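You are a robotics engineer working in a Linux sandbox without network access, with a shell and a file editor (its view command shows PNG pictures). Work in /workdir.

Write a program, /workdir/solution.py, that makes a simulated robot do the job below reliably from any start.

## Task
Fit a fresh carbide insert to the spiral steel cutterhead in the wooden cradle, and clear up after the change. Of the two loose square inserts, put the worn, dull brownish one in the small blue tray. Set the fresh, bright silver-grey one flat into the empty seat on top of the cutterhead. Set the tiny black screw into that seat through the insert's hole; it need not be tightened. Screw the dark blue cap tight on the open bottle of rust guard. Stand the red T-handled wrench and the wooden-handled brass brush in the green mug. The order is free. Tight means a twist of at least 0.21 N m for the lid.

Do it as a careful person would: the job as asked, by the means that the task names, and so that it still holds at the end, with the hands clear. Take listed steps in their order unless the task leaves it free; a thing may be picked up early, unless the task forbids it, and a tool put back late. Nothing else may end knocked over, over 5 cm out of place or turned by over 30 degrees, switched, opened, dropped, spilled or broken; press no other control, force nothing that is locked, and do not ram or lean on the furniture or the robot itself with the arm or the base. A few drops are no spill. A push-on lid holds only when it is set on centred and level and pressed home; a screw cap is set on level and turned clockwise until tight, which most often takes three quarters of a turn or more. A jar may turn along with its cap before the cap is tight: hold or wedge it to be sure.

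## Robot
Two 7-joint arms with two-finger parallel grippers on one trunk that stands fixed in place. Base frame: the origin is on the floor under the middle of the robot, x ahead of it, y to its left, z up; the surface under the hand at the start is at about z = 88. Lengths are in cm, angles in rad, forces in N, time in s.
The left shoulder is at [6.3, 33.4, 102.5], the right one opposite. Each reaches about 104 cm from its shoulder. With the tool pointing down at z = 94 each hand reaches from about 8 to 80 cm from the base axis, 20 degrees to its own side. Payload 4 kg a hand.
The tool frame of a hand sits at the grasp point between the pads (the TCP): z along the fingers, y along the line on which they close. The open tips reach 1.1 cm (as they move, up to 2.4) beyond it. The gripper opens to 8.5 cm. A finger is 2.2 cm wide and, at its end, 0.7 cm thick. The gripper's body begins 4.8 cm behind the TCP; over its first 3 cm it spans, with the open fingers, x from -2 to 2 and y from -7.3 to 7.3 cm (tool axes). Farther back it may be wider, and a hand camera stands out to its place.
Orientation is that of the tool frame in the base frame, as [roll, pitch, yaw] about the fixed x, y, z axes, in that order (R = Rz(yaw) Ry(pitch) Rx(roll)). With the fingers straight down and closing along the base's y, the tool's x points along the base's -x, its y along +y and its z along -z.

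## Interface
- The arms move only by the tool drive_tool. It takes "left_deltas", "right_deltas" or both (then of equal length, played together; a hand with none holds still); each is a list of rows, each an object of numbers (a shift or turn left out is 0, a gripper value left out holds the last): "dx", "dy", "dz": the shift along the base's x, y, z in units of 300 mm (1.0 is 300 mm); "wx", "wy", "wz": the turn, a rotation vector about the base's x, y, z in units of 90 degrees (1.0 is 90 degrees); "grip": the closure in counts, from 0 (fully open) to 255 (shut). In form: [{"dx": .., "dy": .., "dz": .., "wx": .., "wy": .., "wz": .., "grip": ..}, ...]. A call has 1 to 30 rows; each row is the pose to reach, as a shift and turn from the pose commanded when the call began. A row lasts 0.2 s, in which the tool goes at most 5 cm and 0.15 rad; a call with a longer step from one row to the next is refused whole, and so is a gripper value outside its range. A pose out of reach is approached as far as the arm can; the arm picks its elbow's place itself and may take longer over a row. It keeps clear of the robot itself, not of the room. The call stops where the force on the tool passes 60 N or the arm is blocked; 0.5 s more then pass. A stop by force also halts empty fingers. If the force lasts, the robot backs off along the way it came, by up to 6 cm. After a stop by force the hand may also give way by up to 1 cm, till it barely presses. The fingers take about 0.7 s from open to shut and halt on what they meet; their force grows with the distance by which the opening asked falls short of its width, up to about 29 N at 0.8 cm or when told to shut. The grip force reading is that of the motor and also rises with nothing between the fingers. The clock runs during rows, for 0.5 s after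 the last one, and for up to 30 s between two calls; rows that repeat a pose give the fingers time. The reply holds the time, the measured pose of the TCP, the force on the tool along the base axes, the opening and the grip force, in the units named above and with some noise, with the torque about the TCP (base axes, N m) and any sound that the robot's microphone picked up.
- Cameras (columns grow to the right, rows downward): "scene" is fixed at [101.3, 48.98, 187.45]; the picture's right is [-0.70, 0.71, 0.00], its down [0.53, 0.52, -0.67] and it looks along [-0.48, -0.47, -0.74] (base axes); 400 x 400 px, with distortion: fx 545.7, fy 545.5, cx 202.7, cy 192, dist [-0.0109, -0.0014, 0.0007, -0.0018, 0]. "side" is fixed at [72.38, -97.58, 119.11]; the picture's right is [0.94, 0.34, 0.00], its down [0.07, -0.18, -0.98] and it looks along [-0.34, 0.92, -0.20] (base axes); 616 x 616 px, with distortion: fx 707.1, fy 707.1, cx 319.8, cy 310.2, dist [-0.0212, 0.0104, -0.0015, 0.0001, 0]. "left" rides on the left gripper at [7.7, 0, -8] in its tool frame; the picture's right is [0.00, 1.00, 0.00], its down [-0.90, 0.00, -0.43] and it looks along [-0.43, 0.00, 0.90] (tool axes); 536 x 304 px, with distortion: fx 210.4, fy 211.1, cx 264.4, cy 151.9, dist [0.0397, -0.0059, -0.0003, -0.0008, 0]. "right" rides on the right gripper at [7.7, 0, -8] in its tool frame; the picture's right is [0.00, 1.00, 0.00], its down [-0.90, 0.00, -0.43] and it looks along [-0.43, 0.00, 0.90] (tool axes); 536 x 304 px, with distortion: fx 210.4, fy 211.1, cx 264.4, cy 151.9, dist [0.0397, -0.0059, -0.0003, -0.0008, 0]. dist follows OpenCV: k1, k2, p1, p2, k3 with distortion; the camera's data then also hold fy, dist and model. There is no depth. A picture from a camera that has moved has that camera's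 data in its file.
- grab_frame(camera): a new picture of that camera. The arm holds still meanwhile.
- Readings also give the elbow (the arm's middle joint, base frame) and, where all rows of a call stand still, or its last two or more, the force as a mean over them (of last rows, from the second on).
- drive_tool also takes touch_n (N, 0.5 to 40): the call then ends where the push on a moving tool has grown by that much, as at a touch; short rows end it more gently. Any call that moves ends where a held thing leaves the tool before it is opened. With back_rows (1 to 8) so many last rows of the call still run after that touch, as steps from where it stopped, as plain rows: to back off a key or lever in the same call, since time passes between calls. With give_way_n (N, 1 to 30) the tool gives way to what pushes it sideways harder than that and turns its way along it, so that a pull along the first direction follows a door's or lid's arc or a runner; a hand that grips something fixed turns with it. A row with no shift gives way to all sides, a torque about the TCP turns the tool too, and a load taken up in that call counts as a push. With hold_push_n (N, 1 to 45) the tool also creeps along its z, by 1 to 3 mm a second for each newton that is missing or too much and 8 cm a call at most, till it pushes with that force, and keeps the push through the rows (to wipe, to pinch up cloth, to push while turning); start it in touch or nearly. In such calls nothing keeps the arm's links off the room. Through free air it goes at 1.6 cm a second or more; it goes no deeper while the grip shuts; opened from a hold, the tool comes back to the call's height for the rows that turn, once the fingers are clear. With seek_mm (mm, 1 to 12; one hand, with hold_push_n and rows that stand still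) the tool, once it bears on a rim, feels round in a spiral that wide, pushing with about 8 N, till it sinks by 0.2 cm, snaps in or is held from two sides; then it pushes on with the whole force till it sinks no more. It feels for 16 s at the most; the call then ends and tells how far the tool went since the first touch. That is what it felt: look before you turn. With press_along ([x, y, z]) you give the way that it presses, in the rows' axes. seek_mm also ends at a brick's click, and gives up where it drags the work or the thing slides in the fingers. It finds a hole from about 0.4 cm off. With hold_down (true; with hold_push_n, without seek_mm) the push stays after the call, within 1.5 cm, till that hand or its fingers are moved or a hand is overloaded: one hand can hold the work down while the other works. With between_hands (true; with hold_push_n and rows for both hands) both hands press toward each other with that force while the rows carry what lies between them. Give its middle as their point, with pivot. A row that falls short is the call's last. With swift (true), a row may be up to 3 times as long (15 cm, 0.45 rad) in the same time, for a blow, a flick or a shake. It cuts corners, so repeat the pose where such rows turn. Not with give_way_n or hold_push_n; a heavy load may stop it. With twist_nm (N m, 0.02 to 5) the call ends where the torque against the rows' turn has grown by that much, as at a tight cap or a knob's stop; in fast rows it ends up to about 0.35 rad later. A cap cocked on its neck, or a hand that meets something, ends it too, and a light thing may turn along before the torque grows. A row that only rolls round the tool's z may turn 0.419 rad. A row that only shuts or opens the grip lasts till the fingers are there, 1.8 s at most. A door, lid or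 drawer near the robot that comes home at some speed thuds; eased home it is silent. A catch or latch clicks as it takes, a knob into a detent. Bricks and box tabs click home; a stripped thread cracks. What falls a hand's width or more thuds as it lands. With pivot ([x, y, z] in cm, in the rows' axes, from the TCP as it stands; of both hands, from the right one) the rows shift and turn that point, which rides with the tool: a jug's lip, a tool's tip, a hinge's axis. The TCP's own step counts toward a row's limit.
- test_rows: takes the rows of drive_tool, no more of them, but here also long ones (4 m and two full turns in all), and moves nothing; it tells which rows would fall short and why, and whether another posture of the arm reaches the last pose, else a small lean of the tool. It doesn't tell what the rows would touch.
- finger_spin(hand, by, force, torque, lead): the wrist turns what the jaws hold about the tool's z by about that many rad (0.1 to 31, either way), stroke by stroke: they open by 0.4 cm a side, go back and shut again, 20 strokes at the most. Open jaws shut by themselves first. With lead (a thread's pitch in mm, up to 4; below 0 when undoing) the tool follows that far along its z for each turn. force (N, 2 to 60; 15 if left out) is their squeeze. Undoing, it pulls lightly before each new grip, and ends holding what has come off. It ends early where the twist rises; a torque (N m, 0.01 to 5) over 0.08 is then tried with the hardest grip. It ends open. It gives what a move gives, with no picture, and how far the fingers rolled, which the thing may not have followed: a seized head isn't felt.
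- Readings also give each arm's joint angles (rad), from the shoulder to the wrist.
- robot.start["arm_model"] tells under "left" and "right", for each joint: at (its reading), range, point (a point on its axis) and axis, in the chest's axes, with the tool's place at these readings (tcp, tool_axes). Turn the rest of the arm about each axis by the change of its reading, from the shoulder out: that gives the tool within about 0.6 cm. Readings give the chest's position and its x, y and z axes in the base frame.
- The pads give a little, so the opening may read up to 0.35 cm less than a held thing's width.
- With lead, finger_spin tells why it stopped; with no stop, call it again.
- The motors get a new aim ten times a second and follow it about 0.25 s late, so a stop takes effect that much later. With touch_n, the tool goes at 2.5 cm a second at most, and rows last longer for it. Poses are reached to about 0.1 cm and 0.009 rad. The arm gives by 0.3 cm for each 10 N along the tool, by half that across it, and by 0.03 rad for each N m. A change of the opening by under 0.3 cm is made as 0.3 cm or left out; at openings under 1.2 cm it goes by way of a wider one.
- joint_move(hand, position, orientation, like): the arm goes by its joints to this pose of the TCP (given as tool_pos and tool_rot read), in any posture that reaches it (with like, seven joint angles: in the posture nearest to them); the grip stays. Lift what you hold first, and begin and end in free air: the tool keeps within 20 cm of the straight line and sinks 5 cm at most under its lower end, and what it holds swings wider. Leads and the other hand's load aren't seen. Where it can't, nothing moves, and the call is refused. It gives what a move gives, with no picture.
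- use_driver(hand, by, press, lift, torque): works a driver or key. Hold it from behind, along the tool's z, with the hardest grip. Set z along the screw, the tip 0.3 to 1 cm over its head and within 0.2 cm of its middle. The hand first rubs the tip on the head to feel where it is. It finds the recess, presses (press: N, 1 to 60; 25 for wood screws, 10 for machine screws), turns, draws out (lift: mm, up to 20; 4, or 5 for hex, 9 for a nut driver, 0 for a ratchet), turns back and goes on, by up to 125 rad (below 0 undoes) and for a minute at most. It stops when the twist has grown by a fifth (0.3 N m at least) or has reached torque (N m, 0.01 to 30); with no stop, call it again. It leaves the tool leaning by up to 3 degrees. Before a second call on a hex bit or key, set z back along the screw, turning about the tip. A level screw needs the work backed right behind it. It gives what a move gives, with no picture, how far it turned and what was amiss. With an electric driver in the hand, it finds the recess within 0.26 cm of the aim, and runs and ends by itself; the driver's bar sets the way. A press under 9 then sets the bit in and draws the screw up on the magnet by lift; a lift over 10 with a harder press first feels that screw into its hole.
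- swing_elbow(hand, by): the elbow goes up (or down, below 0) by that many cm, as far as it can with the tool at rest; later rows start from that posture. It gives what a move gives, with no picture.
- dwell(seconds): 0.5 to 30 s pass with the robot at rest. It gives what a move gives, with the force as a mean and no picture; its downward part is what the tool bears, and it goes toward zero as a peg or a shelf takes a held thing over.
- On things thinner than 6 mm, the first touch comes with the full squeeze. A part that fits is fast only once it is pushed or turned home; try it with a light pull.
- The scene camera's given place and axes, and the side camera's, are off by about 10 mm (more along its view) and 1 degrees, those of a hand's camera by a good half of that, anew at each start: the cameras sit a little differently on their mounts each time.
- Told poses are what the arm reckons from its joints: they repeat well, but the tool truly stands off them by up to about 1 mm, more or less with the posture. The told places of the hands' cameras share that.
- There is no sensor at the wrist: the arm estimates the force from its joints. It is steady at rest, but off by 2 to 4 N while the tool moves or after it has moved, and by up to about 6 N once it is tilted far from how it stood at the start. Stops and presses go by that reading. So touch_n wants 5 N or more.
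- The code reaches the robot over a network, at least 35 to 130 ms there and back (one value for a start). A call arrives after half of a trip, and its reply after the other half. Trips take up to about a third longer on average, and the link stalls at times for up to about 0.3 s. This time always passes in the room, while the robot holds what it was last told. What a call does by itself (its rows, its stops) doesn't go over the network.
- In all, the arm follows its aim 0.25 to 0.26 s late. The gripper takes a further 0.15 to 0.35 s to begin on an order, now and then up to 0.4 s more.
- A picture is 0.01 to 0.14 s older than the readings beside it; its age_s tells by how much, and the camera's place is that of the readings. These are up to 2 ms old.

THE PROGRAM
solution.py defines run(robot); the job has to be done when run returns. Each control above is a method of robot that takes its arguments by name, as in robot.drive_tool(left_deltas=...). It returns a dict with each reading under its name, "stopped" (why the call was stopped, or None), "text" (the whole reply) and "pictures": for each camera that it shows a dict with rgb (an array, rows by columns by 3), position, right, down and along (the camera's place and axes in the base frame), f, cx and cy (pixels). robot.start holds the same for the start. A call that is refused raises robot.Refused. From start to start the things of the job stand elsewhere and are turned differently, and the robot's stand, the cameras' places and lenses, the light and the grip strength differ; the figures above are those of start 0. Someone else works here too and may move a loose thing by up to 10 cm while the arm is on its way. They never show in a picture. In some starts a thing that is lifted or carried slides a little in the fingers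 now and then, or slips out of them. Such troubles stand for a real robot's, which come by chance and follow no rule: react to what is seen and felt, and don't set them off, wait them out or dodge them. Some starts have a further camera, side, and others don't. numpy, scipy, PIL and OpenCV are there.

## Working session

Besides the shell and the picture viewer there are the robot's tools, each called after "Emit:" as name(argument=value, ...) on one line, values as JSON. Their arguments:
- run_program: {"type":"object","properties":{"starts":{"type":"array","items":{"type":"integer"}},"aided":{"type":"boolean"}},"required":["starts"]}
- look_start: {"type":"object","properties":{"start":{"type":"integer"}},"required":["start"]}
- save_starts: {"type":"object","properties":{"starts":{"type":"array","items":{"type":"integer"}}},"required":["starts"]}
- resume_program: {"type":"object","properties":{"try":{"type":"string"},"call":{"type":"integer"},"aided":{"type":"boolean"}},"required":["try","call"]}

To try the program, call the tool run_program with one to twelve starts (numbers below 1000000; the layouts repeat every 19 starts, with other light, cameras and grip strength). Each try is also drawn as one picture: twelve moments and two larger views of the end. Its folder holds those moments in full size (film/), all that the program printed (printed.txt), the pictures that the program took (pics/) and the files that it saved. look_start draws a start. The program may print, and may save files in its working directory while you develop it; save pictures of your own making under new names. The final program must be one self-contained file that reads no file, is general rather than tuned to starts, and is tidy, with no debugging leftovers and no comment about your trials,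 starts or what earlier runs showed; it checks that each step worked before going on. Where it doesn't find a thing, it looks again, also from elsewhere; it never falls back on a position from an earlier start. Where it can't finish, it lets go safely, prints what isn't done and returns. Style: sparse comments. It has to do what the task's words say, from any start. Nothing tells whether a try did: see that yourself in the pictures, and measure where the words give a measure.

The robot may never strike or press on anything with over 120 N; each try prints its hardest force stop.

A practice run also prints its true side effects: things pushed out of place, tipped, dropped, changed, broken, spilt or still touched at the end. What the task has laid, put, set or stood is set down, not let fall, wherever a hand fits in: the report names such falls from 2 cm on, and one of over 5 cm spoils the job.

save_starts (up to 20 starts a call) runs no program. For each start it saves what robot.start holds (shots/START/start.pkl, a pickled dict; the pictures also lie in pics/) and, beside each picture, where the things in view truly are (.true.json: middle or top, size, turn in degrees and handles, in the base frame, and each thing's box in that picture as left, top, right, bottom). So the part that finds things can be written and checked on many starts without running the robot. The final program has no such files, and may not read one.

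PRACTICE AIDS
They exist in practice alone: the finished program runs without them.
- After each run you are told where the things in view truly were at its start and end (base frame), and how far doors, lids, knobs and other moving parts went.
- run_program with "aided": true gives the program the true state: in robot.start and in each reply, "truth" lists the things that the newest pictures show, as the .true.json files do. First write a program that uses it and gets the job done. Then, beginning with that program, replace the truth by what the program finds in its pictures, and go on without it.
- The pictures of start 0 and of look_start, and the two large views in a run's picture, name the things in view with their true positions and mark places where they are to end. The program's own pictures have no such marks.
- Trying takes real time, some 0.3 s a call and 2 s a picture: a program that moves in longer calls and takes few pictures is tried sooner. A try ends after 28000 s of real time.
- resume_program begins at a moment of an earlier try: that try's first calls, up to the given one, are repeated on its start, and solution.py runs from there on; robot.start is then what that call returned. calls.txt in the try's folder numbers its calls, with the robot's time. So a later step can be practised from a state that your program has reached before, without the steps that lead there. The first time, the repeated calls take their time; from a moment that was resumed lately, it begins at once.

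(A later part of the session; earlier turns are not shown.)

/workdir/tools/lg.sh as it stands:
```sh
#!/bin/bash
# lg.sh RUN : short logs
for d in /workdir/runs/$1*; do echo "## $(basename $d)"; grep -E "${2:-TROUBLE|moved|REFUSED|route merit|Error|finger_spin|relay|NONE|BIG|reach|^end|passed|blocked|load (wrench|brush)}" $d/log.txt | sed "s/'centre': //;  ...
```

Emit:
run_program(starts=[119,120,121,122,123,124,125,126,127,128,129,130], aided=true)

```text
start 119: the program ran to its end; ended at 491 s after 218 calls; force stops 0; side effects: none; picture: runs/060_start119/film.png
truly, at the start (base frame, cm): worn carbide insert middle [41.7, -23.2, 88.1], turned 82.0 degrees; insert tray middle [43.5, -13.9, 88.8], turned -86.0 degrees; carbide insert middle [58.0, -17.4, 88.1], turned 152.0 degrees; top insert seat top [52.9, 2.0, 95.2], turned -108.0 degrees; insert screw middle [34.3, -30.5, 88.4], turned 27.0 degrees; rust guard bottle middle [33.7, -40.1, 96.1], turned 55.0 degrees; star wrench middle [72.7, -23.3, 88.9], turned 159.0 degrees; mug top [28.2, 32.4, 88.7], turned -11.0 degrees; brass brush middle [61.1, 1.9, 88.9], turned -87.0 degrees; helical cutterhead middle [52.9, 3.0, 92.3], turned -90.0 degrees; cutterhead cradle middle [52.9, 2.0, 90.3], turned -90.0 degrees; bench dog middle [68.4, 6.9, 89.1], turned -10.0 degrees; lid middle [30.0, -30.0, 88.8], turned -90.0 degrees; waterstone middle [52.4, 31.0, 89.8], turned -90.0 degrees; bench dog middle [69.2, -9.1, 89.1], turned 5.0 degrees; polishing block middle [53.4, -31.0, 89.6], turned -5.0 degrees
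truly, at the end (base frame, cm): worn carbide insert middle [43.5, -13.9, 88.5], turned -86.0 degrees; insert tray middle [43.5, -13.9, 88.8], turned -86.0 degrees; carbide insert middle [53.0, 2.0, 95.4], turned -108.0 degrees; top insert seat top [52.9, 2.0, 95.2], turned -108.0 degrees; insert screw middle [52.9, 2.0, 95.5], turned 74.0 degrees; rust guard bottle middle [33.6, -40.1, 96.1], turned 56.0 degrees; star wrench middle [27.4, 32.5, 94.3], turned 178.0 degrees; mug top [28.2, 32.4, 88.7], turned -11.0 degrees; brass brush middle [30.3, 31.5, 98.7], turned 150.0 degrees; lid middle [33.6, -40.1, 103.9], turned -44.0 degrees; beech blank middle [32.4, -68.0, 90.0], turned -85.0 degrees; wax tin lid middle [45.4, -70.0, 91.6], turned -90.0 degrees; pine board middle [41.5, 69.0, 89.4], turned -90.0 degrees; wax tin middle [45.4, -70.0, 89.9], turned -90.0 degrees; mug middle [30.0, 32.1, 92.7], turned -11.0 degrees; walnut peg middle [33.5, 84.0, 92.2], slid to 0.0 (shut 0.0, open 2.0)
truly, parts that move: walnut peg slides from 0 (shut) to 20 (open) mm: 0 at the start, 0 to 0 on the way, 0 at the end
all done

start 120: the program ran to its end; ended at 502 s after 231 calls; force stops 0; side effects: none; picture: runs/060_start120/film.png
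truly, at the start (base frame, cm): worn carbide insert middle [39.3, -25.0, 88.1], turned -77.0 degrees; insert tray middle [37.5, -1.6, 88.8], turned -176.0 degrees; carbide insert middle [38.4, -9.9, 88.1], turned 54.0 degrees; top insert seat top [52.9, 12.0, 95.2], turned -108.0 degrees; insert screw middle [44.9, 1.2, 88.4], turned -106.0 degrees; rust guard bottle middle [43.2, -18.6, 96.1], turned 169.0 degrees; star wrench middle [68.8, -8.9, 88.9], turned -93.0 degrees; mug top [31.4, 28.2, 88.7], turned -21.0 degrees; brass brush middle [61.1, 11.9, 88.9], turned -87.0 degrees; polishing block middle [53.4, -21.0, 89.6], turned -5.0 degrees; lid middle [30.0, -20.0, 88.8], turned -90.0 degrees; mug middle [33.1, 27.5, 92.7], turned -21.0 degrees; helical cutterhead middle [52.9, 13.0, 92.3], turned -90.0 degrees; walnut panel middle [55.9, -34.0, 88.9], turned -90.0 degrees; cutterhead cradle middle [52.9, 12.0, 90.3], turned -90.0 degrees; sanding block middle [53.4, -50.0, 89.5], turned -5.0 degrees
truly, at the end (base frame, cm): worn carbide insert middle [37.6, -1.6, 88.5], turned 4.0 degrees; insert tray middle [37.5, -1.6, 88.8], turned -176.0 degrees; carbide insert middle [52.9, 12.0, 95.4], turned -18.0 degrees; top insert seat top [52.9, 12.0, 95.2], turned -108.0 degrees; insert screw middle [52.9, 12.0, 95.5], turned -36.0 degrees; rust guard bottle middle [43.2, -18.6, 96.1], turned 169.0 degrees; star wrench middle [30.6, 27.8, 94.3], turned -165.0 degrees; mug top [31.4, 28.2, 88.7], turned -21.0 degrees; brass brush middle [32.7, 28.3, 98.7], turned 19.0 degrees; beech blank middle [32.4, -58.0, 90.0], turned -85.0 degrees; wax tin lid middle [45.4, -60.0, 91.6], turned -90.0 degrees; wax tin middle [45.4, -60.0, 89.9], turned -90.0 degrees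; pine board middle [41.5, 79.0, 89.4], turned -90.0 degrees; sanding block middle [53.4, -50.0, 89.5], turned -5.0 degrees; mug middle [33.1, 27.5, 92.7], turned -21.0 degrees; wooden mallet middle [44.4, -76.0, 91.0], turned 2.0 degrees
all done

start 121: the program ran to its end; ended at 503 s after 228 calls; force stops 0; side effects: none; picture: runs/060_start121/film.png
truly, at the start (base frame, cm): worn carbide insert middle [41.1, -16.0, 88.1], turned 37.0 degrees; insert tray middle [67.3, -18.7, 88.8], turned -171.0 degrees; carbide insert middle [31.8, -25.5, 88.1], turned 105.0 degrees; top insert seat top [52.9, 12.0, 95.2], turned -108.0 degrees; insert screw middle [27.4, 20.0, 88.4], turned -58.0 degrees; rust guard bottle middle [49.2, -7.0, 96.1], turned -75.0 degrees; star wrench middle [63.9, -9.0, 88.9], turned -90.0 degrees; mug top [26.9, 10.0, 88.7], turned -43.0 degrees; brass brush middle [61.1, 11.9, 88.9], turned -87.0 degrees; helical cutterhead middle [52.9, 13.0, 92.3], turned -90.0 degrees; polishing block middle [53.4, -21.0, 89.6], turned -5.0 degrees; lid middle [30.0, -20.0, 88.8], turned -90.0 degrees; mug middle [28.2, 8.8, 92.7], turned -43.0 degrees; cutterhead cradle middle [52.9, 12.0, 90.3], turned -90.0 degrees; walnut panel middle [55.9, -34.0, 88.9], turned -90.0 degrees; waterstone middle [52.4, 41.0, 89.8], turned -90.0 degrees
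truly, at the end (base frame, cm): worn carbide insert middle [67.3, -18.7, 88.5], turned -82.0 degrees; insert tray middle [67.3, -18.8, 88.8], turned -171.0 degrees; carbide insert middle [53.0, 12.0, 95.4], turned 72.0 degrees; top insert seat top [53.0, 12.0, 95.2], turned -108.0 degrees; insert screw middle [53.0, 12.0, 95.5], turned -18.0 degrees; rust guard bottle middle [49.4, -7.0, 96.1], turned -76.0 degrees; star wrench middle [27.5, 9.7, 94.3], turned -45.0 degrees; mug top [26.9, 10.0, 88.7], turned -43.0 degrees; brass brush middle [25.6, 11.1, 98.7], turned -10.0 degrees; beech blank middle [32.4, -58.0, 90.0], turned -85.0 degrees; wax tin lid middle [45.4, -60.0, 91.6], turned -90.0 degrees; wax tin middle [45.4, -60.0, 89.9], turned -90.0 degrees; sanding block middle [53.4, -50.0, 89.5], turned -5.0 degrees; pine board middle [41.5, 79.0, 89.4], turned -90.0 degrees; wooden mallet middle [44.4, -76.0, 91.0], turned 2.0 degrees; beeswax puck middle [56.4, -62.0, 89.1], turned -90.0 degrees
all done

start 122: the program ran to its end; ended at 505 s after 241 calls; force stops 0; side effects: none; picture: runs/060_start122/film.png
truly, at the start (base frame, cm): worn carbide insert middle [26.6, -34.0, 88.1], turned 68.0 degrees; insert tray middle [67.3, -27.3, 88.8], turned -40.0 degrees; carbide insert middle [40.8, -31.0, 88.1], turned 167.0 degrees; top insert seat top [47.9, 7.0, 95.2], turned -108.0 degrees; insert screw middle [37.0, -9.1, 88.4], turned 65.0 degrees; rust guard bottle middle [28.9, -11.7, 96.1], turned -124.0 degrees; star wrench middle [77.7, -3.2, 88.9], turned -69.0 degrees; mug top [25.3, 2.0, 88.7], turned 80.0 degrees; brass brush middle [56.1, 6.9, 88.9], turned -87.0 degrees; helical cutterhead middle [47.9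, 8.0, 92.3], turned -90.0 degrees; mug middle [25.6, 3.8, 92.7], turned 80.0 degrees; cutterhead cradle middle [47.9, 7.0, 90.3], turned -90.0 degrees; lid middle [25.0, -25.0, 88.8], turned -90.0 degrees; bench dog middle [63.4, 11.9, 89.1], turned -10.0 degrees; polishing block middle [48.4, -26.0, 89.6], turned -5.0 degrees; bench dog middle [64.2, -4.1, 89.1], turned 5.0 degrees
truly, at the end (base frame, cm): worn carbide insert middle [67.3, -27.4, 88.5], turned 50.0 degrees; insert tray middle [67.2, -27.3, 88.8], turned -40.0 degrees; carbide insert middle [48.0, 7.0, 95.4], turned 68.0 degrees; top insert seat top [48.0, 7.0, 95.2], turned -108.0 degrees; insert screw middle [48.0, 7.0, 95.5], turned -97.0 degrees; rust guard bottle middle [29.1, -11.6, 96.1], turned -126.0 degrees; star wrench middle [25.1, 1.4, 94.5], turned -120.0 degrees; mug top [25.3, 2.0, 88.7], turned 80.0 degrees; brass brush middle [26.1, 3.2, 98.7], turned -40.0 degrees; beech blank middle [27.4, -63.0, 90.0], turned -85.0 degrees; wax tin lid middle [40.4, -65.0, 91.6], turned -90.0 degrees; wax tin middle [40.4, -65.0, 89.9], turned -90.0 degrees; pine board middle [36.5, 74.0, 89.4], turned -90.0 degrees; sanding block middle [48.4, -55.0, 89.5], turned -5.0 degrees; low-angle block plane middle [53.4, 63.5, 90.6], turned -86.0 degrees; beeswax puck middle [51.4, -67.0, 89.1], turned -90.0 degrees
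the fresh slipped out
all done

start 123: the program ran to its end; ended at 611 s after 293 calls; force stops 0; side effects: none; picture: runs/060_start123/film.png
truly, at the start (base frame, cm): worn carbide insert middle [25.4, -27.8, 88.1], turned 76.0 degrees; insert tray middle [43.6, -7.6, 88.8], turned 96.0 degrees; carbide insert middle [51.4, -9.6, 88.1], turned -1.0 degrees; top insert seat top [52.9, 7.0, 95.2], turned -108.0 degrees; insert screw middle [36.2, -16.3, 88.4], turned -99.0 degrees; rust guard bottle middle [26.1, -34.7, 96.1], turned 32.0 degrees; star wrench middle [70.7, -24.1, 88.9], turned 44.0 degrees; mug top [39.3, 27.3, 88.7], turned 123.0 degrees; brass brush middle [61.1, 6.9, 88.9], turned -87.0 degrees; lid middle [30.0, -25.0, 88.8], turned -90.0 degrees; helical cutterhead middle [52.9, 8.0, 92.3], turned -90.0 degrees; polishing block middle [53.4, -26.0, 89.6], turned -5.0 degrees; cutterhead cradle middle [52.9, 7.0, 90.3], turned -90.0 degrees; mug middle [38.3, 28.8, 92.7], turned 123.0 degrees; walnut panel middle [55.9, -39.0, 88.9], turned -90.0 degrees; bench dog middle [68.4, 11.9, 89.1], turned -10.0 degrees
truly, at the end (base frame, cm): worn carbide insert middle [43.6, -7.6, 88.5], turned 141.0 degrees; insert tray middle [43.6, -7.6, 88.8], turned 96.0 degrees; carbide insert middle [53.0, 7.0, 95.4], turned 162.0 degrees; top insert seat top [52.9, 7.0, 95.2], turned -108.0 degrees; rust guard bottle middle [26.1, -34.7, 96.1], turned 32.0 degrees; star wrench middle [39.1, 28.1, 94.3], turned 105.0 degrees; mug top [39.3, 27.3, 88.7], turned 123.0 degrees; brass brush middle [39.0, 25.9, 98.7], turned 7.0 degrees; lid middle [26.1, -34.7, 103.8], turned 0.0 degrees; beech blank middle [32.4, -63.0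, 90.0], turned -85.0 degrees; wax tin lid middle [45.4, -65.0, 91.6], turned -90.0 degrees; wax tin middle [45.4, -65.0, 89.9], turned -90.0 degrees; sanding block middle [53.4, -55.0, 89.5], turned -5.0 degrees; mug middle [38.3, 28.8, 92.7], turned 123.0 degrees; wooden mallet middle [44.4, -81.0, 91.0], turned 2.0 degrees; waterstone middle [52.4, 36.0, 89.8], turned -90.0 degrees
the fresh slipped out
all done

start 124: the program ran to its end; ended at 491 s after 223 calls; force stops 0; side effects: none; picture: runs/060_start124/film.png
truly, at the start (base frame, cm): worn carbide insert middle [21.6, 8.5, 88.1], turned 54.0 degrees; insert tray middle [36.6, -14.5, 88.8], turned -20.0 degrees; carbide insert middle [25.7, 6.1, 88.1], turned 17.0 degrees; top insert seat top [47.9, 12.0, 95.2], turned -108.0 degrees; insert screw middle [27.6, 14.7, 88.4], turned 175.0 degrees; rust guard bottle middle [25.1, -8.3, 96.1], turned -158.0 degrees; star wrench middle [60.0, -13.4, 88.9], turned 13.0 degrees; mug top [25.4, 41.4, 88.7], turned -8.0 degrees; brass brush middle [56.1, 11.9, 88.9], turned -87.0 degrees; lid middle [25.0, -20.0, 88.8], turned -90.0 degrees; helical cutterhead middle [47.9, 13.0, 92.3], turned -90.0 degrees; polishing block middle [48.4, -21.0, 89.6], turned -5.0 degrees; cutterhead cradle middle [47.9, 12.0, 90.3], turned -90.0 degrees; mug middle [27.2, 41.2, 92.7], turned -8.0 degrees; walnut panel middle [50.9, -34.0, 88.9], turned -90.0 degrees; waterstone middle [47.4, 41.0, 89.8], turned -90.0 degrees
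truly, at the end (base frame, cm): worn carbide insert middle [30.5, -18.2, 88.5], turned -16.0 degrees; insert tray middle [30.6, -18.3, 88.8], turned -16.0 degrees; carbide insert middle [47.9, 12.0, 95.4], turned -108.0 degrees; top insert seat top [47.9, 12.0, 95.2], turned -108.0 degrees; insert screw middle [47.9, 12.0, 95.5], turned -79.0 degrees; rust guard bottle middle [25.1, -8.3, 96.1], turned -157.0 degrees; star wrench middle [24.9, 41.8, 94.3], turned 151.0 degrees; mug top [25.4, 41.4, 88.7], turned -8.0 degrees; brass brush middle [26.5, 40.8, 98.7], turned 180.0 degrees; wax tin lid middle [40.4, -60.0, 91.6], turned -90.0 degrees; beech blank middle [27.4, -58.0, 90.0], turned -85.0 degrees; mug middle [27.2, 41.2, 92.7], turned -8.0 degrees; wax tin middle [40.4, -60.0, 89.9], turned -90.0 degrees; sanding block middle [48.4, -50.0, 89.5], turned -5.0 degrees; pine board middle [36.4, 79.0, 89.4], turned -90.0 degrees; beeswax puck middle [51.4, -62.0, 89.1], turned -90.0 degrees
all done

start 125: the program ran to its end; ended at 565 s after 271 calls; force stops 0; side effects: none; picture: runs/060_start125/film.png
truly, at the start (base frame, cm): worn carbide insert middle [39.8, -5.7, 88.1], turned -79.0 degrees; insert tray middle [59.5, -6.9, 88.8], turned 148.0 degrees; carbide insert middle [41.0, -9.5, 88.1], turned 176.0 degrees; top insert seat top [47.9, 17.0, 95.2], turned -108.0 degrees; insert screw middle [48.4, -4.0, 88.4], turned 1.0 degrees; rust guard bottle middle [27.4, -37.8, 96.1], turned -112.0 degrees; star wrench middle [76.7, -12.3, 88.9], turned -73.0 degrees; mug top [32.2, 33.7, 88.7], turned -110.0 degrees; brass brush middle [56.1, 16.9, 88.9], turned -87.0 degrees; polishing block middle [48.4, -16.0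, 89.6], turned -5.0 degrees; helical cutterhead middle [47.9, 18.0, 92.3], turned -90.0 degrees; walnut panel middle [50.9, -29.0, 88.9], turned -90.0 degrees; lid middle [25.0, -15.0, 88.8], turned -90.0 degrees; cutterhead cradle middle [47.9, 17.0, 90.3], turned -90.0 degrees; mug middle [31.6, 32.0, 92.7], turned -110.0 degrees; sanding block middle [48.4, -45.0, 89.5], turned -5.0 degrees
truly, at the end (base frame, cm): worn carbide insert middle [59.5, -6.9, 88.5], turned -31.0 degrees; insert tray middle [59.5, -6.9, 88.8], turned 148.0 degrees; carbide insert middle [48.0, 16.9, 95.4], turned -113.0 degrees; top insert seat top [47.9, 17.0, 95.2], turned -108.0 degrees; rust guard bottle middle [27.4, -37.8, 96.1], turned -112.0 degrees; star wrench middle [33.0, 33.3, 94.5], turned -30.0 degrees; mug top [32.2, 33.7, 88.7], turned -109.0 degrees; brass brush middle [31.2, 34.9, 98.7], turned 44.0 degrees; lid middle [27.4, -37.8, 103.9], turned 143.0 degrees; wax tin lid middle [40.4, -55.0, 91.6], turned -90.0 degrees; beech blank middle [27.4, -53.0, 90.0], turned -85.0 degrees; wax tin middle [40.4, -55.0, 89.9], turned -90.0 degrees; wooden mallet middle [39.4, -71.0, 91.0], turned 2.0 degrees; waterstone middle [47.4, 46.0, 89.8], turned -90.0 degrees; mug middle [31.6, 32.0, 92.7], turned -109.0 degrees; beeswax puck middle [51.4, -57.0, 89.1], turned -90.0 degrees
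the cap slipped out
the wrench slipped out
all done

start 126: the program ran to its end; ended at 500 s after 234 calls; force stops 0; side effects: none; picture: runs/060_start126/film.png
truly, at the start (base frame, cm): worn carbide insert middle [26.7, -10.4, 88.1], turned 45.0 degrees; insert tray middle [43.4, -29.2, 88.8], turned -123.0 degrees; carbide insert middle [50.5, -8.4, 88.1], turned 64.0 degrees; top insert seat top [52.9, 12.0, 95.2], turned -108.0 degrees; insert screw middle [42.9, -14.9, 88.4], turned 164.0 degrees; rust guard bottle middle [41.9, -41.7, 96.1], turned 177.0 degrees; star wrench middle [78.1, -21.3, 88.9], turned -91.0 degrees; mug top [30.1, 26.3, 88.7], turned 41.0 degrees; brass brush middle [61.1, 11.9, 88.9], turned -87.0 degrees; lid middle [30.0, -20.0, 88.8], turned -90.0 degrees; helical cutterhead middle [52.9, 13.0, 92.3], turned -90.0 degrees; mug middle [31.5, 27.5, 92.7], turned 41.0 degrees; polishing block middle [53.4, -21.0, 89.6], turned -5.0 degrees; cutterhead cradle middle [52.9, 12.0, 90.3], turned -90.0 degrees; walnut panel middle [55.9, -34.0, 88.9], turned -90.0 degrees; sanding block middle [53.4, -50.0, 89.5], turned -5.0 degrees
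truly, at the end (base frame, cm): worn carbide insert middle [43.4, -29.2, 88.5], turned -33.0 degrees; insert tray middle [43.4, -29.2, 88.8], turned -123.0 degrees; carbide insert middle [53.0, 12.1, 95.4], turned -108.0 degrees; top insert seat top [53.0, 12.0, 95.2], turned -108.0 degrees; insert screw middle [53.0, 12.0, 95.5], turned -127.0 degrees; rust guard bottle middle [41.8, -41.8, 96.1], turned 178.0 degrees; star wrench middle [29.3, 25.7, 94.3], turned -151.0 degrees; mug top [30.1, 26.3, 88.7], turned 41.0 degrees; brass brush middle [32.3, 25.5, 98.6], turned 133.0 degrees; lid middle [41.8, -41.8, 103.8], turned 90.0 degrees; beech blank middle [32.4, -58.0, 90.0], turned -85.0 degrees; wax tin lid middle [45.4, -60.0, 91.6], turned -90.0 degrees; wax tin middle [45.4, -60.0, 89.9], turned -90.0 degrees; pine board middle [41.5, 79.0, 89.4], turned -90.0 degrees; sanding block middle [53.4, -50.0, 89.5], turned -5.0 degrees; wooden mallet middle [44.4, -76.0, 91.0], turned 2.0 degrees
the worn slipped out
all done

start 127: the program ran to its end; ended at 522 s after 245 calls; force stops 0; side effects: none; picture: runs/060_start127/film.png
truly, at the start (base frame, cm): worn carbide insert middle [31.6, -6.3, 88.1], turned 89.0 degrees; insert tray middle [71.2, -30.9, 88.8], turned -45.0 degrees; carbide insert middle [29.1, -11.7, 88.1], turned 82.0 degrees; top insert seat top [52.9, 7.0, 95.2], turned -108.0 degrees; insert screw middle [41.4, 11.0, 88.4], turned -79.0 degrees; rust guard bottle middle [27.0, -35.4, 96.1], turned -160.0 degrees; star wrench middle [83.0, -13.6, 88.9], turned 180.0 degrees; mug top [33.3, 28.5, 88.7], turned 17.0 degrees; brass brush middle [61.1, 6.9, 88.9], turned -87.0 degrees; helical cutterhead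 middle [52.9, 8.0, 92.3], turned -90.0 degrees; mug middle [35.0, 29.0, 92.7], turned 17.0 degrees; lid middle [30.0, -25.0, 88.8], turned -90.0 degrees; cutterhead cradle middle [52.9, 7.0, 90.3], turned -90.0 degrees; polishing block middle [53.4, -26.0, 89.6], turned -5.0 degrees; walnut panel middle [55.9, -39.0, 88.9], turned -90.0 degrees; waterstone middle [52.4, 36.0, 89.8], turned -90.0 degrees
truly, at the end (base frame, cm): worn carbide insert middle [71.3, -30.7, 88.5], turned -45.0 degrees; insert tray middle [71.2, -30.9, 88.8], turned -45.0 degrees; carbide insert middle [52.9, 6.9, 95.4], turned 162.0 degrees; top insert seat top [52.9, 7.0, 95.2], turned -108.0 degrees; insert screw middle [52.9, 7.0, 95.5], turned -4.0 degrees; rust guard bottle middle [27.0, -35.2, 96.1], turned -164.0 degrees; star wrench middle [32.5, 28.6, 94.3], turned 178.0 degrees; mug top [33.3, 28.5, 88.7], turned 17.0 degrees; brass brush middle [34.2, 27.8, 98.7], turned 7.0 degrees; lid middle [27.0, -35.2, 103.9], turned -2.0 degrees; beech blank middle [32.4, -63.0, 90.0], turned -85.0 degrees; wax tin lid middle [45.4, -65.0, 91.6], turned -90.0 degrees; wax tin middle [45.4, -65.0, 89.9], turned -90.0 degrees; pine board middle [41.5, 74.0, 89.4], turned -90.0 degrees; sanding block middle [53.4, -55.0, 89.5], turned -5.0 degrees; mug middle [35.0, 29.0, 92.7], turned 17.0 degrees
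all done

start 128: the program ran to its end; ended at 517 s after 245 calls; force stops 0; side effects: none; picture: runs/060_start128/film.png
truly, at the start (base frame, cm): worn carbide insert middle [33.8, -7.9, 88.1], turned 175.0 degrees; insert tray middle [50.5, -13.9, 88.8], turned -169.0 degrees; carbide insert middle [35.0, -37.5, 88.1], turned 43.0 degrees; top insert seat top [52.9, 7.0, 95.2], turned -108.0 degrees; insert screw middle [31.8, -8.9, 88.4], turned -147.0 degrees; rust guard bottle middle [36.3, -48.8, 96.1], turned -80.0 degrees; star wrench middle [70.7, -23.6, 88.9], turned 22.0 degrees; mug top [36.8, 25.6, 88.7], turned -172.0 degrees; brass brush middle [61.1, 6.9, 88.9], turned -87.0 degrees; helical cutterhead middle [52.9, 8.0, 92.3], turned -90.0 degrees; mug middle [35.0, 25.3, 92.7], turned -172.0 degrees; cutterhead cradle middle [52.9, 7.0, 90.3], turned -90.0 degrees; lid middle [30.0, -25.0, 88.8], turned -90.0 degrees; bench dog middle [68.4, 11.9, 89.1], turned -10.0 degrees; waterstone middle [52.4, 36.0, 89.8], turned -90.0 degrees; polishing block middle [53.4, -26.0, 89.6], turned -5.0 degrees
truly, at the end (base frame, cm): worn carbide insert middle [41.5, -13.6, 88.5], turned -125.0 degrees; insert tray middle [41.4, -13.5, 88.8], turned -169.0 degrees; carbide insert middle [53.0, 7.0, 95.4], turned 72.0 degrees; top insert seat top [53.0, 7.0, 95.2], turned -108.0 degrees; insert screw middle [53.0, 7.0, 95.5], turned -129.0 degrees; rust guard bottle middle [36.4, -48.7, 96.1], turned -77.0 degrees; star wrench middle [36.7, 26.2, 94.3], turned 89.0 degrees; mug top [36.8, 25.6, 88.7], turned -172.0 degrees; brass brush middle [35.2, 24.1, 98.7], turned 15.0 degrees; lid middle [36.4, -48.7, 103.8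], turned -42.0 degrees; beech blank middle [32.4, -63.0, 90.0], turned -85.0 degrees; wax tin lid middle [45.4, -65.0, 91.6], turned -90.0 degrees; wax tin middle [45.4, -65.0, 89.9], turned -90.0 degrees; sanding block middle [53.4, -55.0, 89.5], turned -5.0 degrees; beeswax puck middle [56.4, -67.0, 89.1], turned -90.0 degrees; mug middle [35.0, 25.3, 92.7], turned -172.0 degrees
all done

start 129: the program ran to its end; ended at 528 s after 248 calls; force stops 0; side effects: none; picture: runs/060_start129/film.png
truly, at the start (base frame, cm): worn carbide insert middle [44.0, 1.8, 88.1], turned 38.0 degrees; insert tray middle [31.3, -8.2, 88.8], turned 159.0 degrees; carbide insert middle [41.7, 3.5, 88.1], turned 45.0 degrees; top insert seat top [52.9, 12.0, 95.2], turned -108.0 degrees; insert screw middle [40.4, -10.0, 88.4], turned 128.0 degrees; rust guard bottle middle [39.4, -42.6, 96.1], turned -51.0 degrees; star wrench middle [69.3, -19.4, 88.9], turned 65.0 degrees; mug top [38.8, 43.9, 88.7], turned 127.0 degrees; brass brush middle [61.1, 11.9, 88.9], turned -87.0 degrees; polishing block middle [53.4, -21.0, 89.6], turned -5.0 degrees; lid middle [30.0, -20.0, 88.8], turned -90.0 degrees; helical cutterhead middle [52.9, 13.0, 92.3], turned -90.0 degrees; cutterhead cradle middle [52.9, 12.0, 90.3], turned -90.0 degrees; walnut panel middle [55.9, -34.0, 88.9], turned -90.0 degrees; mug middle [37.7, 45.3, 92.7], turned 127.0 degrees; sanding block middle [53.4, -50.0, 89.5], turned -5.0 degrees
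truly, at the end (base frame, cm): worn carbide insert middle [31.2, -8.2, 88.5], turned 24.0 degrees; insert tray middle [31.3, -8.2, 88.8], turned 159.0 degrees; carbide insert middle [53.0, 12.0, 95.4], turned -108.0 degrees; top insert seat top [53.0, 12.0, 95.2], turned -108.0 degrees; insert screw middle [53.0, 12.0, 95.5], turned -151.0 degrees; rust guard bottle middle [39.4, -42.6, 96.1], turned -51.0 degrees; star wrench middle [38.2, 43.7, 94.5], turned -167.0 degrees; mug top [38.8, 43.9, 88.7], turned 127.0 degrees; brass brush middle [41.1, 43.4, 98.6], turned 178.0 degrees; lid middle [39.4, -42.6, 103.9], turned -58.0 degrees; beech blank middle [32.4, -58.0, 90.0], turned -85.0 degrees; mug middle [37.7, 45.3, 92.7], turned 127.0 degrees; wax tin lid middle [45.4, -60.0, 91.6], turned -90.0 degrees; wax tin middle [45.4, -60.0, 89.9], turned -90.0 degrees; sanding block middle [53.4, -50.0, 89.5], turned -5.0 degrees; pine board middle [41.4, 79.0, 89.4], turned -90.0 degrees
the wrench slipped out
all done

start 130: the program ran to its end; ended at 854 s after 477 calls; force stops 0; side effects: none; picture: runs/060_start130/film.png
truly, at the start (base frame, cm): worn carbide insert middle [26.6, -7.3, 88.1], turned -178.0 degrees; insert tray middle [43.6, -12.1, 88.8], turned 94.0 degrees; carbide insert middle [35.0, -19.6, 88.1], turned 84.0 degrees; top insert seat top [52.9, 7.0, 95.2], turned -108.0 degrees; insert screw middle [44.0, -1.4, 88.4], turned -109.0 degrees; rust guard bottle middle [25.0, -40.1, 96.1], turned 8.0 degrees; star wrench middle [64.2, -18.6, 88.9], turned -163.0 degrees; mug top [32.5, 25.1, 88.7], turned 33.0 degrees; brass brush middle [61.1, 6.9, 88.9], turned -87.0 degrees; helical cutterhead middle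 [52.9, 8.0, 92.3], turned -90.0 degrees; cutterhead cradle middle [52.9, 7.0, 90.3], turned -90.0 degrees; lid middle [30.0, -25.0, 88.8], turned -90.0 degrees; mug middle [34.0, 26.1, 92.7], turned 33.0 degrees; bench dog middle [68.4, 11.9, 89.1], turned -10.0 degrees; bench dog middle [69.2, -4.1, 89.1], turned 5.0 degrees; polishing block middle [53.4, -26.0, 89.6], turned -5.0 degrees
truly, at the end (base frame, cm): worn carbide insert middle [43.5, -12.1, 88.5], turned 3.0 degrees; insert tray middle [43.6, -12.1, 88.8], turned 94.0 degrees; carbide insert middle [53.0, 7.1, 95.4], turned 162.0 degrees; top insert seat top [53.0, 7.0, 95.2], turned -108.0 degrees; insert screw middle [53.0, 7.0, 95.5], turned -61.0 degrees; rust guard bottle middle [25.0, -40.2, 96.1], turned 8.0 degrees; star wrench middle [31.7, 25.0, 94.3], turned 178.0 degrees; mug top [32.5, 25.1, 88.7], turned 33.0 degrees; brass brush middle [33.1, 25.0, 98.6], turned 14.0 degrees; lid middle [25.0, -40.2, 103.8], turned -28.0 degrees; beech blank middle [32.4, -63.0, 90.0], turned -85.0 degrees; wax tin lid middle [45.4, -65.0, 91.6], turned -90.0 degrees; wax tin middle [45.4, -65.0, 89.9], turned -90.0 degrees; pine board middle [41.5, 74.0, 89.4], turned -90.0 degrees; sanding block middle [53.4, -55.0, 89.5], turned -5.0 degrees; beeswax puck middle [56.4, -67.0, 89.1], turned -90.0 degrees
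the cap slipped out
no way to stand the brush in the mug
no way to stand the brush in the mug
no way to stand the brush in the mug
no way to stand the brush in the mug
no way to stand the brush in the mug
all done
```

```bash
cd /workdir; ls; wc -l src/*.py; tools/lg.sh 060 "TROUBLE|moved|REFUSED|Error|NONE|BIG|reach|leant" 150 | head -60
```

```text
__pycache__
old
pics
runs
shots
solution.py
src
src_v1
src_v2
src_v3
src_v4
src_v5
src_v6
start0
tab.txt
tools
view
   217 src/a_core.py
   102 src/b_room.py
   268 src/c_arm.py
   177 src/d_view.py
   305 src/e_sight.py
   218 src/f_cell.py
   551 src/g_job.py
   156 src/x_dev.py
    73 src/y_truth.py
    36 src/z_exp.py
    21 src/z_exp2.py
    10 src/z_exp3.py
     6 src/z_exp4.py
     1 src/z_model.py
     1 src/z_p.py
    18 src/z_res.py
  2160 total
## 060_start119
## 060_start120
## 060_start121
## 060_start122
  TROUBLE in take the fresh slipped out
## 060_start123
  TROUBLE in take the fresh slipped out
## 060_start124
   !! moved insert tray [36.6, -14.5, 88.8] -> [31.9, -17.4, 88.8] yaw -20.0 -17.0 tilt 0
   !! moved insert tray [31.9, -17.4, 88.8] -> [30.6, -18.3, 88.8] yaw -17.0 -16.0 tilt 0
  locate tray 1 score 0.93 at [ 31. -18.] yaw -16 err [0.37 0.3 ] -0 BIG cpu 0.06
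  sight tray v22 score 0.93 at [ 31. -18.] yaw -16 err [0.37 0.3 ] -0 BIG
## 060_start125
  TROUBLE in take the wrench slipped out
  locate mug 1 NONE true {[31.6, 32.0, 92.7], yaw: -109.0, tilt: 0, z: [88.0, 97.5]} cpu 0.04
  sight mug v61 NONE true {[31.6, 32.0, 92.7], yaw: -109.0, tilt: 0, z: [88.0, 97.5]}
  locate mug 2 NONE true {[31.6, 32.0, 92.7], yaw: -109.0, tilt: 0, z: [88.0, 97.5]} cpu 0.1
  locate mug 1 NONE true {[31.6, 32.0, 92.7], yaw: -109.0, tilt: 0, z: [88.0, 97.5]} cpu 0.04
  sight mug v67 NONE true {[31.6, 32.0, 92.7], yaw: -109.0, tilt: 0, z: [88.0, 97.5]}
  locate mug 2 NONE true {[31.6, 32.0, 92.7], yaw: -109.0, tilt: 0, z: [88.0, 97.5]} cpu 0.1
## 060_start126
  TROUBLE in take the worn slipped out
## 060_start127
  sight wrench v44 NONE true {[65.5, -10.3, 88.9], yaw: -141.0, tilt: 1, z: [87.8, 90.0]}
## 060_start128
  locate seat 12 NONE true {yaw: -108.0} cpu 4.06
   !! moved insert tray [50.5, -13.9, 88.8] -> [44.4, -13.7, 88.8] yaw -169.0 -169.0 tilt 0
  locate tray 1 score 0.77 at [ 44.7 -13.9] yaw 14 err [ 0.4 -0.2] 3 BIG cpu 0.06
  sight tray v34 score 0.77 at [ 44.7 -13.9] yaw 14 err [ 0.4 -0.2] 3 BIG
   !! moved insert tray [44.3, -13.7, 88.8] -> [41.5, -13.6, 88.8] yaw -169.0 -169.0 tilt 0
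  sight wrench v56 score 0.90 at [ 68.3 -17.5  89. ] ypr [-68.   0.   0.] err [-0.15  0.54  0.02] -0 tilt 1 z [87.8, 90.0] BIG
  sight wrench v57 score 0.88 at [ 68.4 -17.4  89. ] ypr [-69.   0.   0.] err [-0.21  0.61  0.02] -1 tilt 1 z [87.8, 90.0] BIG
## 060_start129
  TROUBLE in take the wrench slipped out
## 060_start130
  TROUBLE in take the cap slipped out
```

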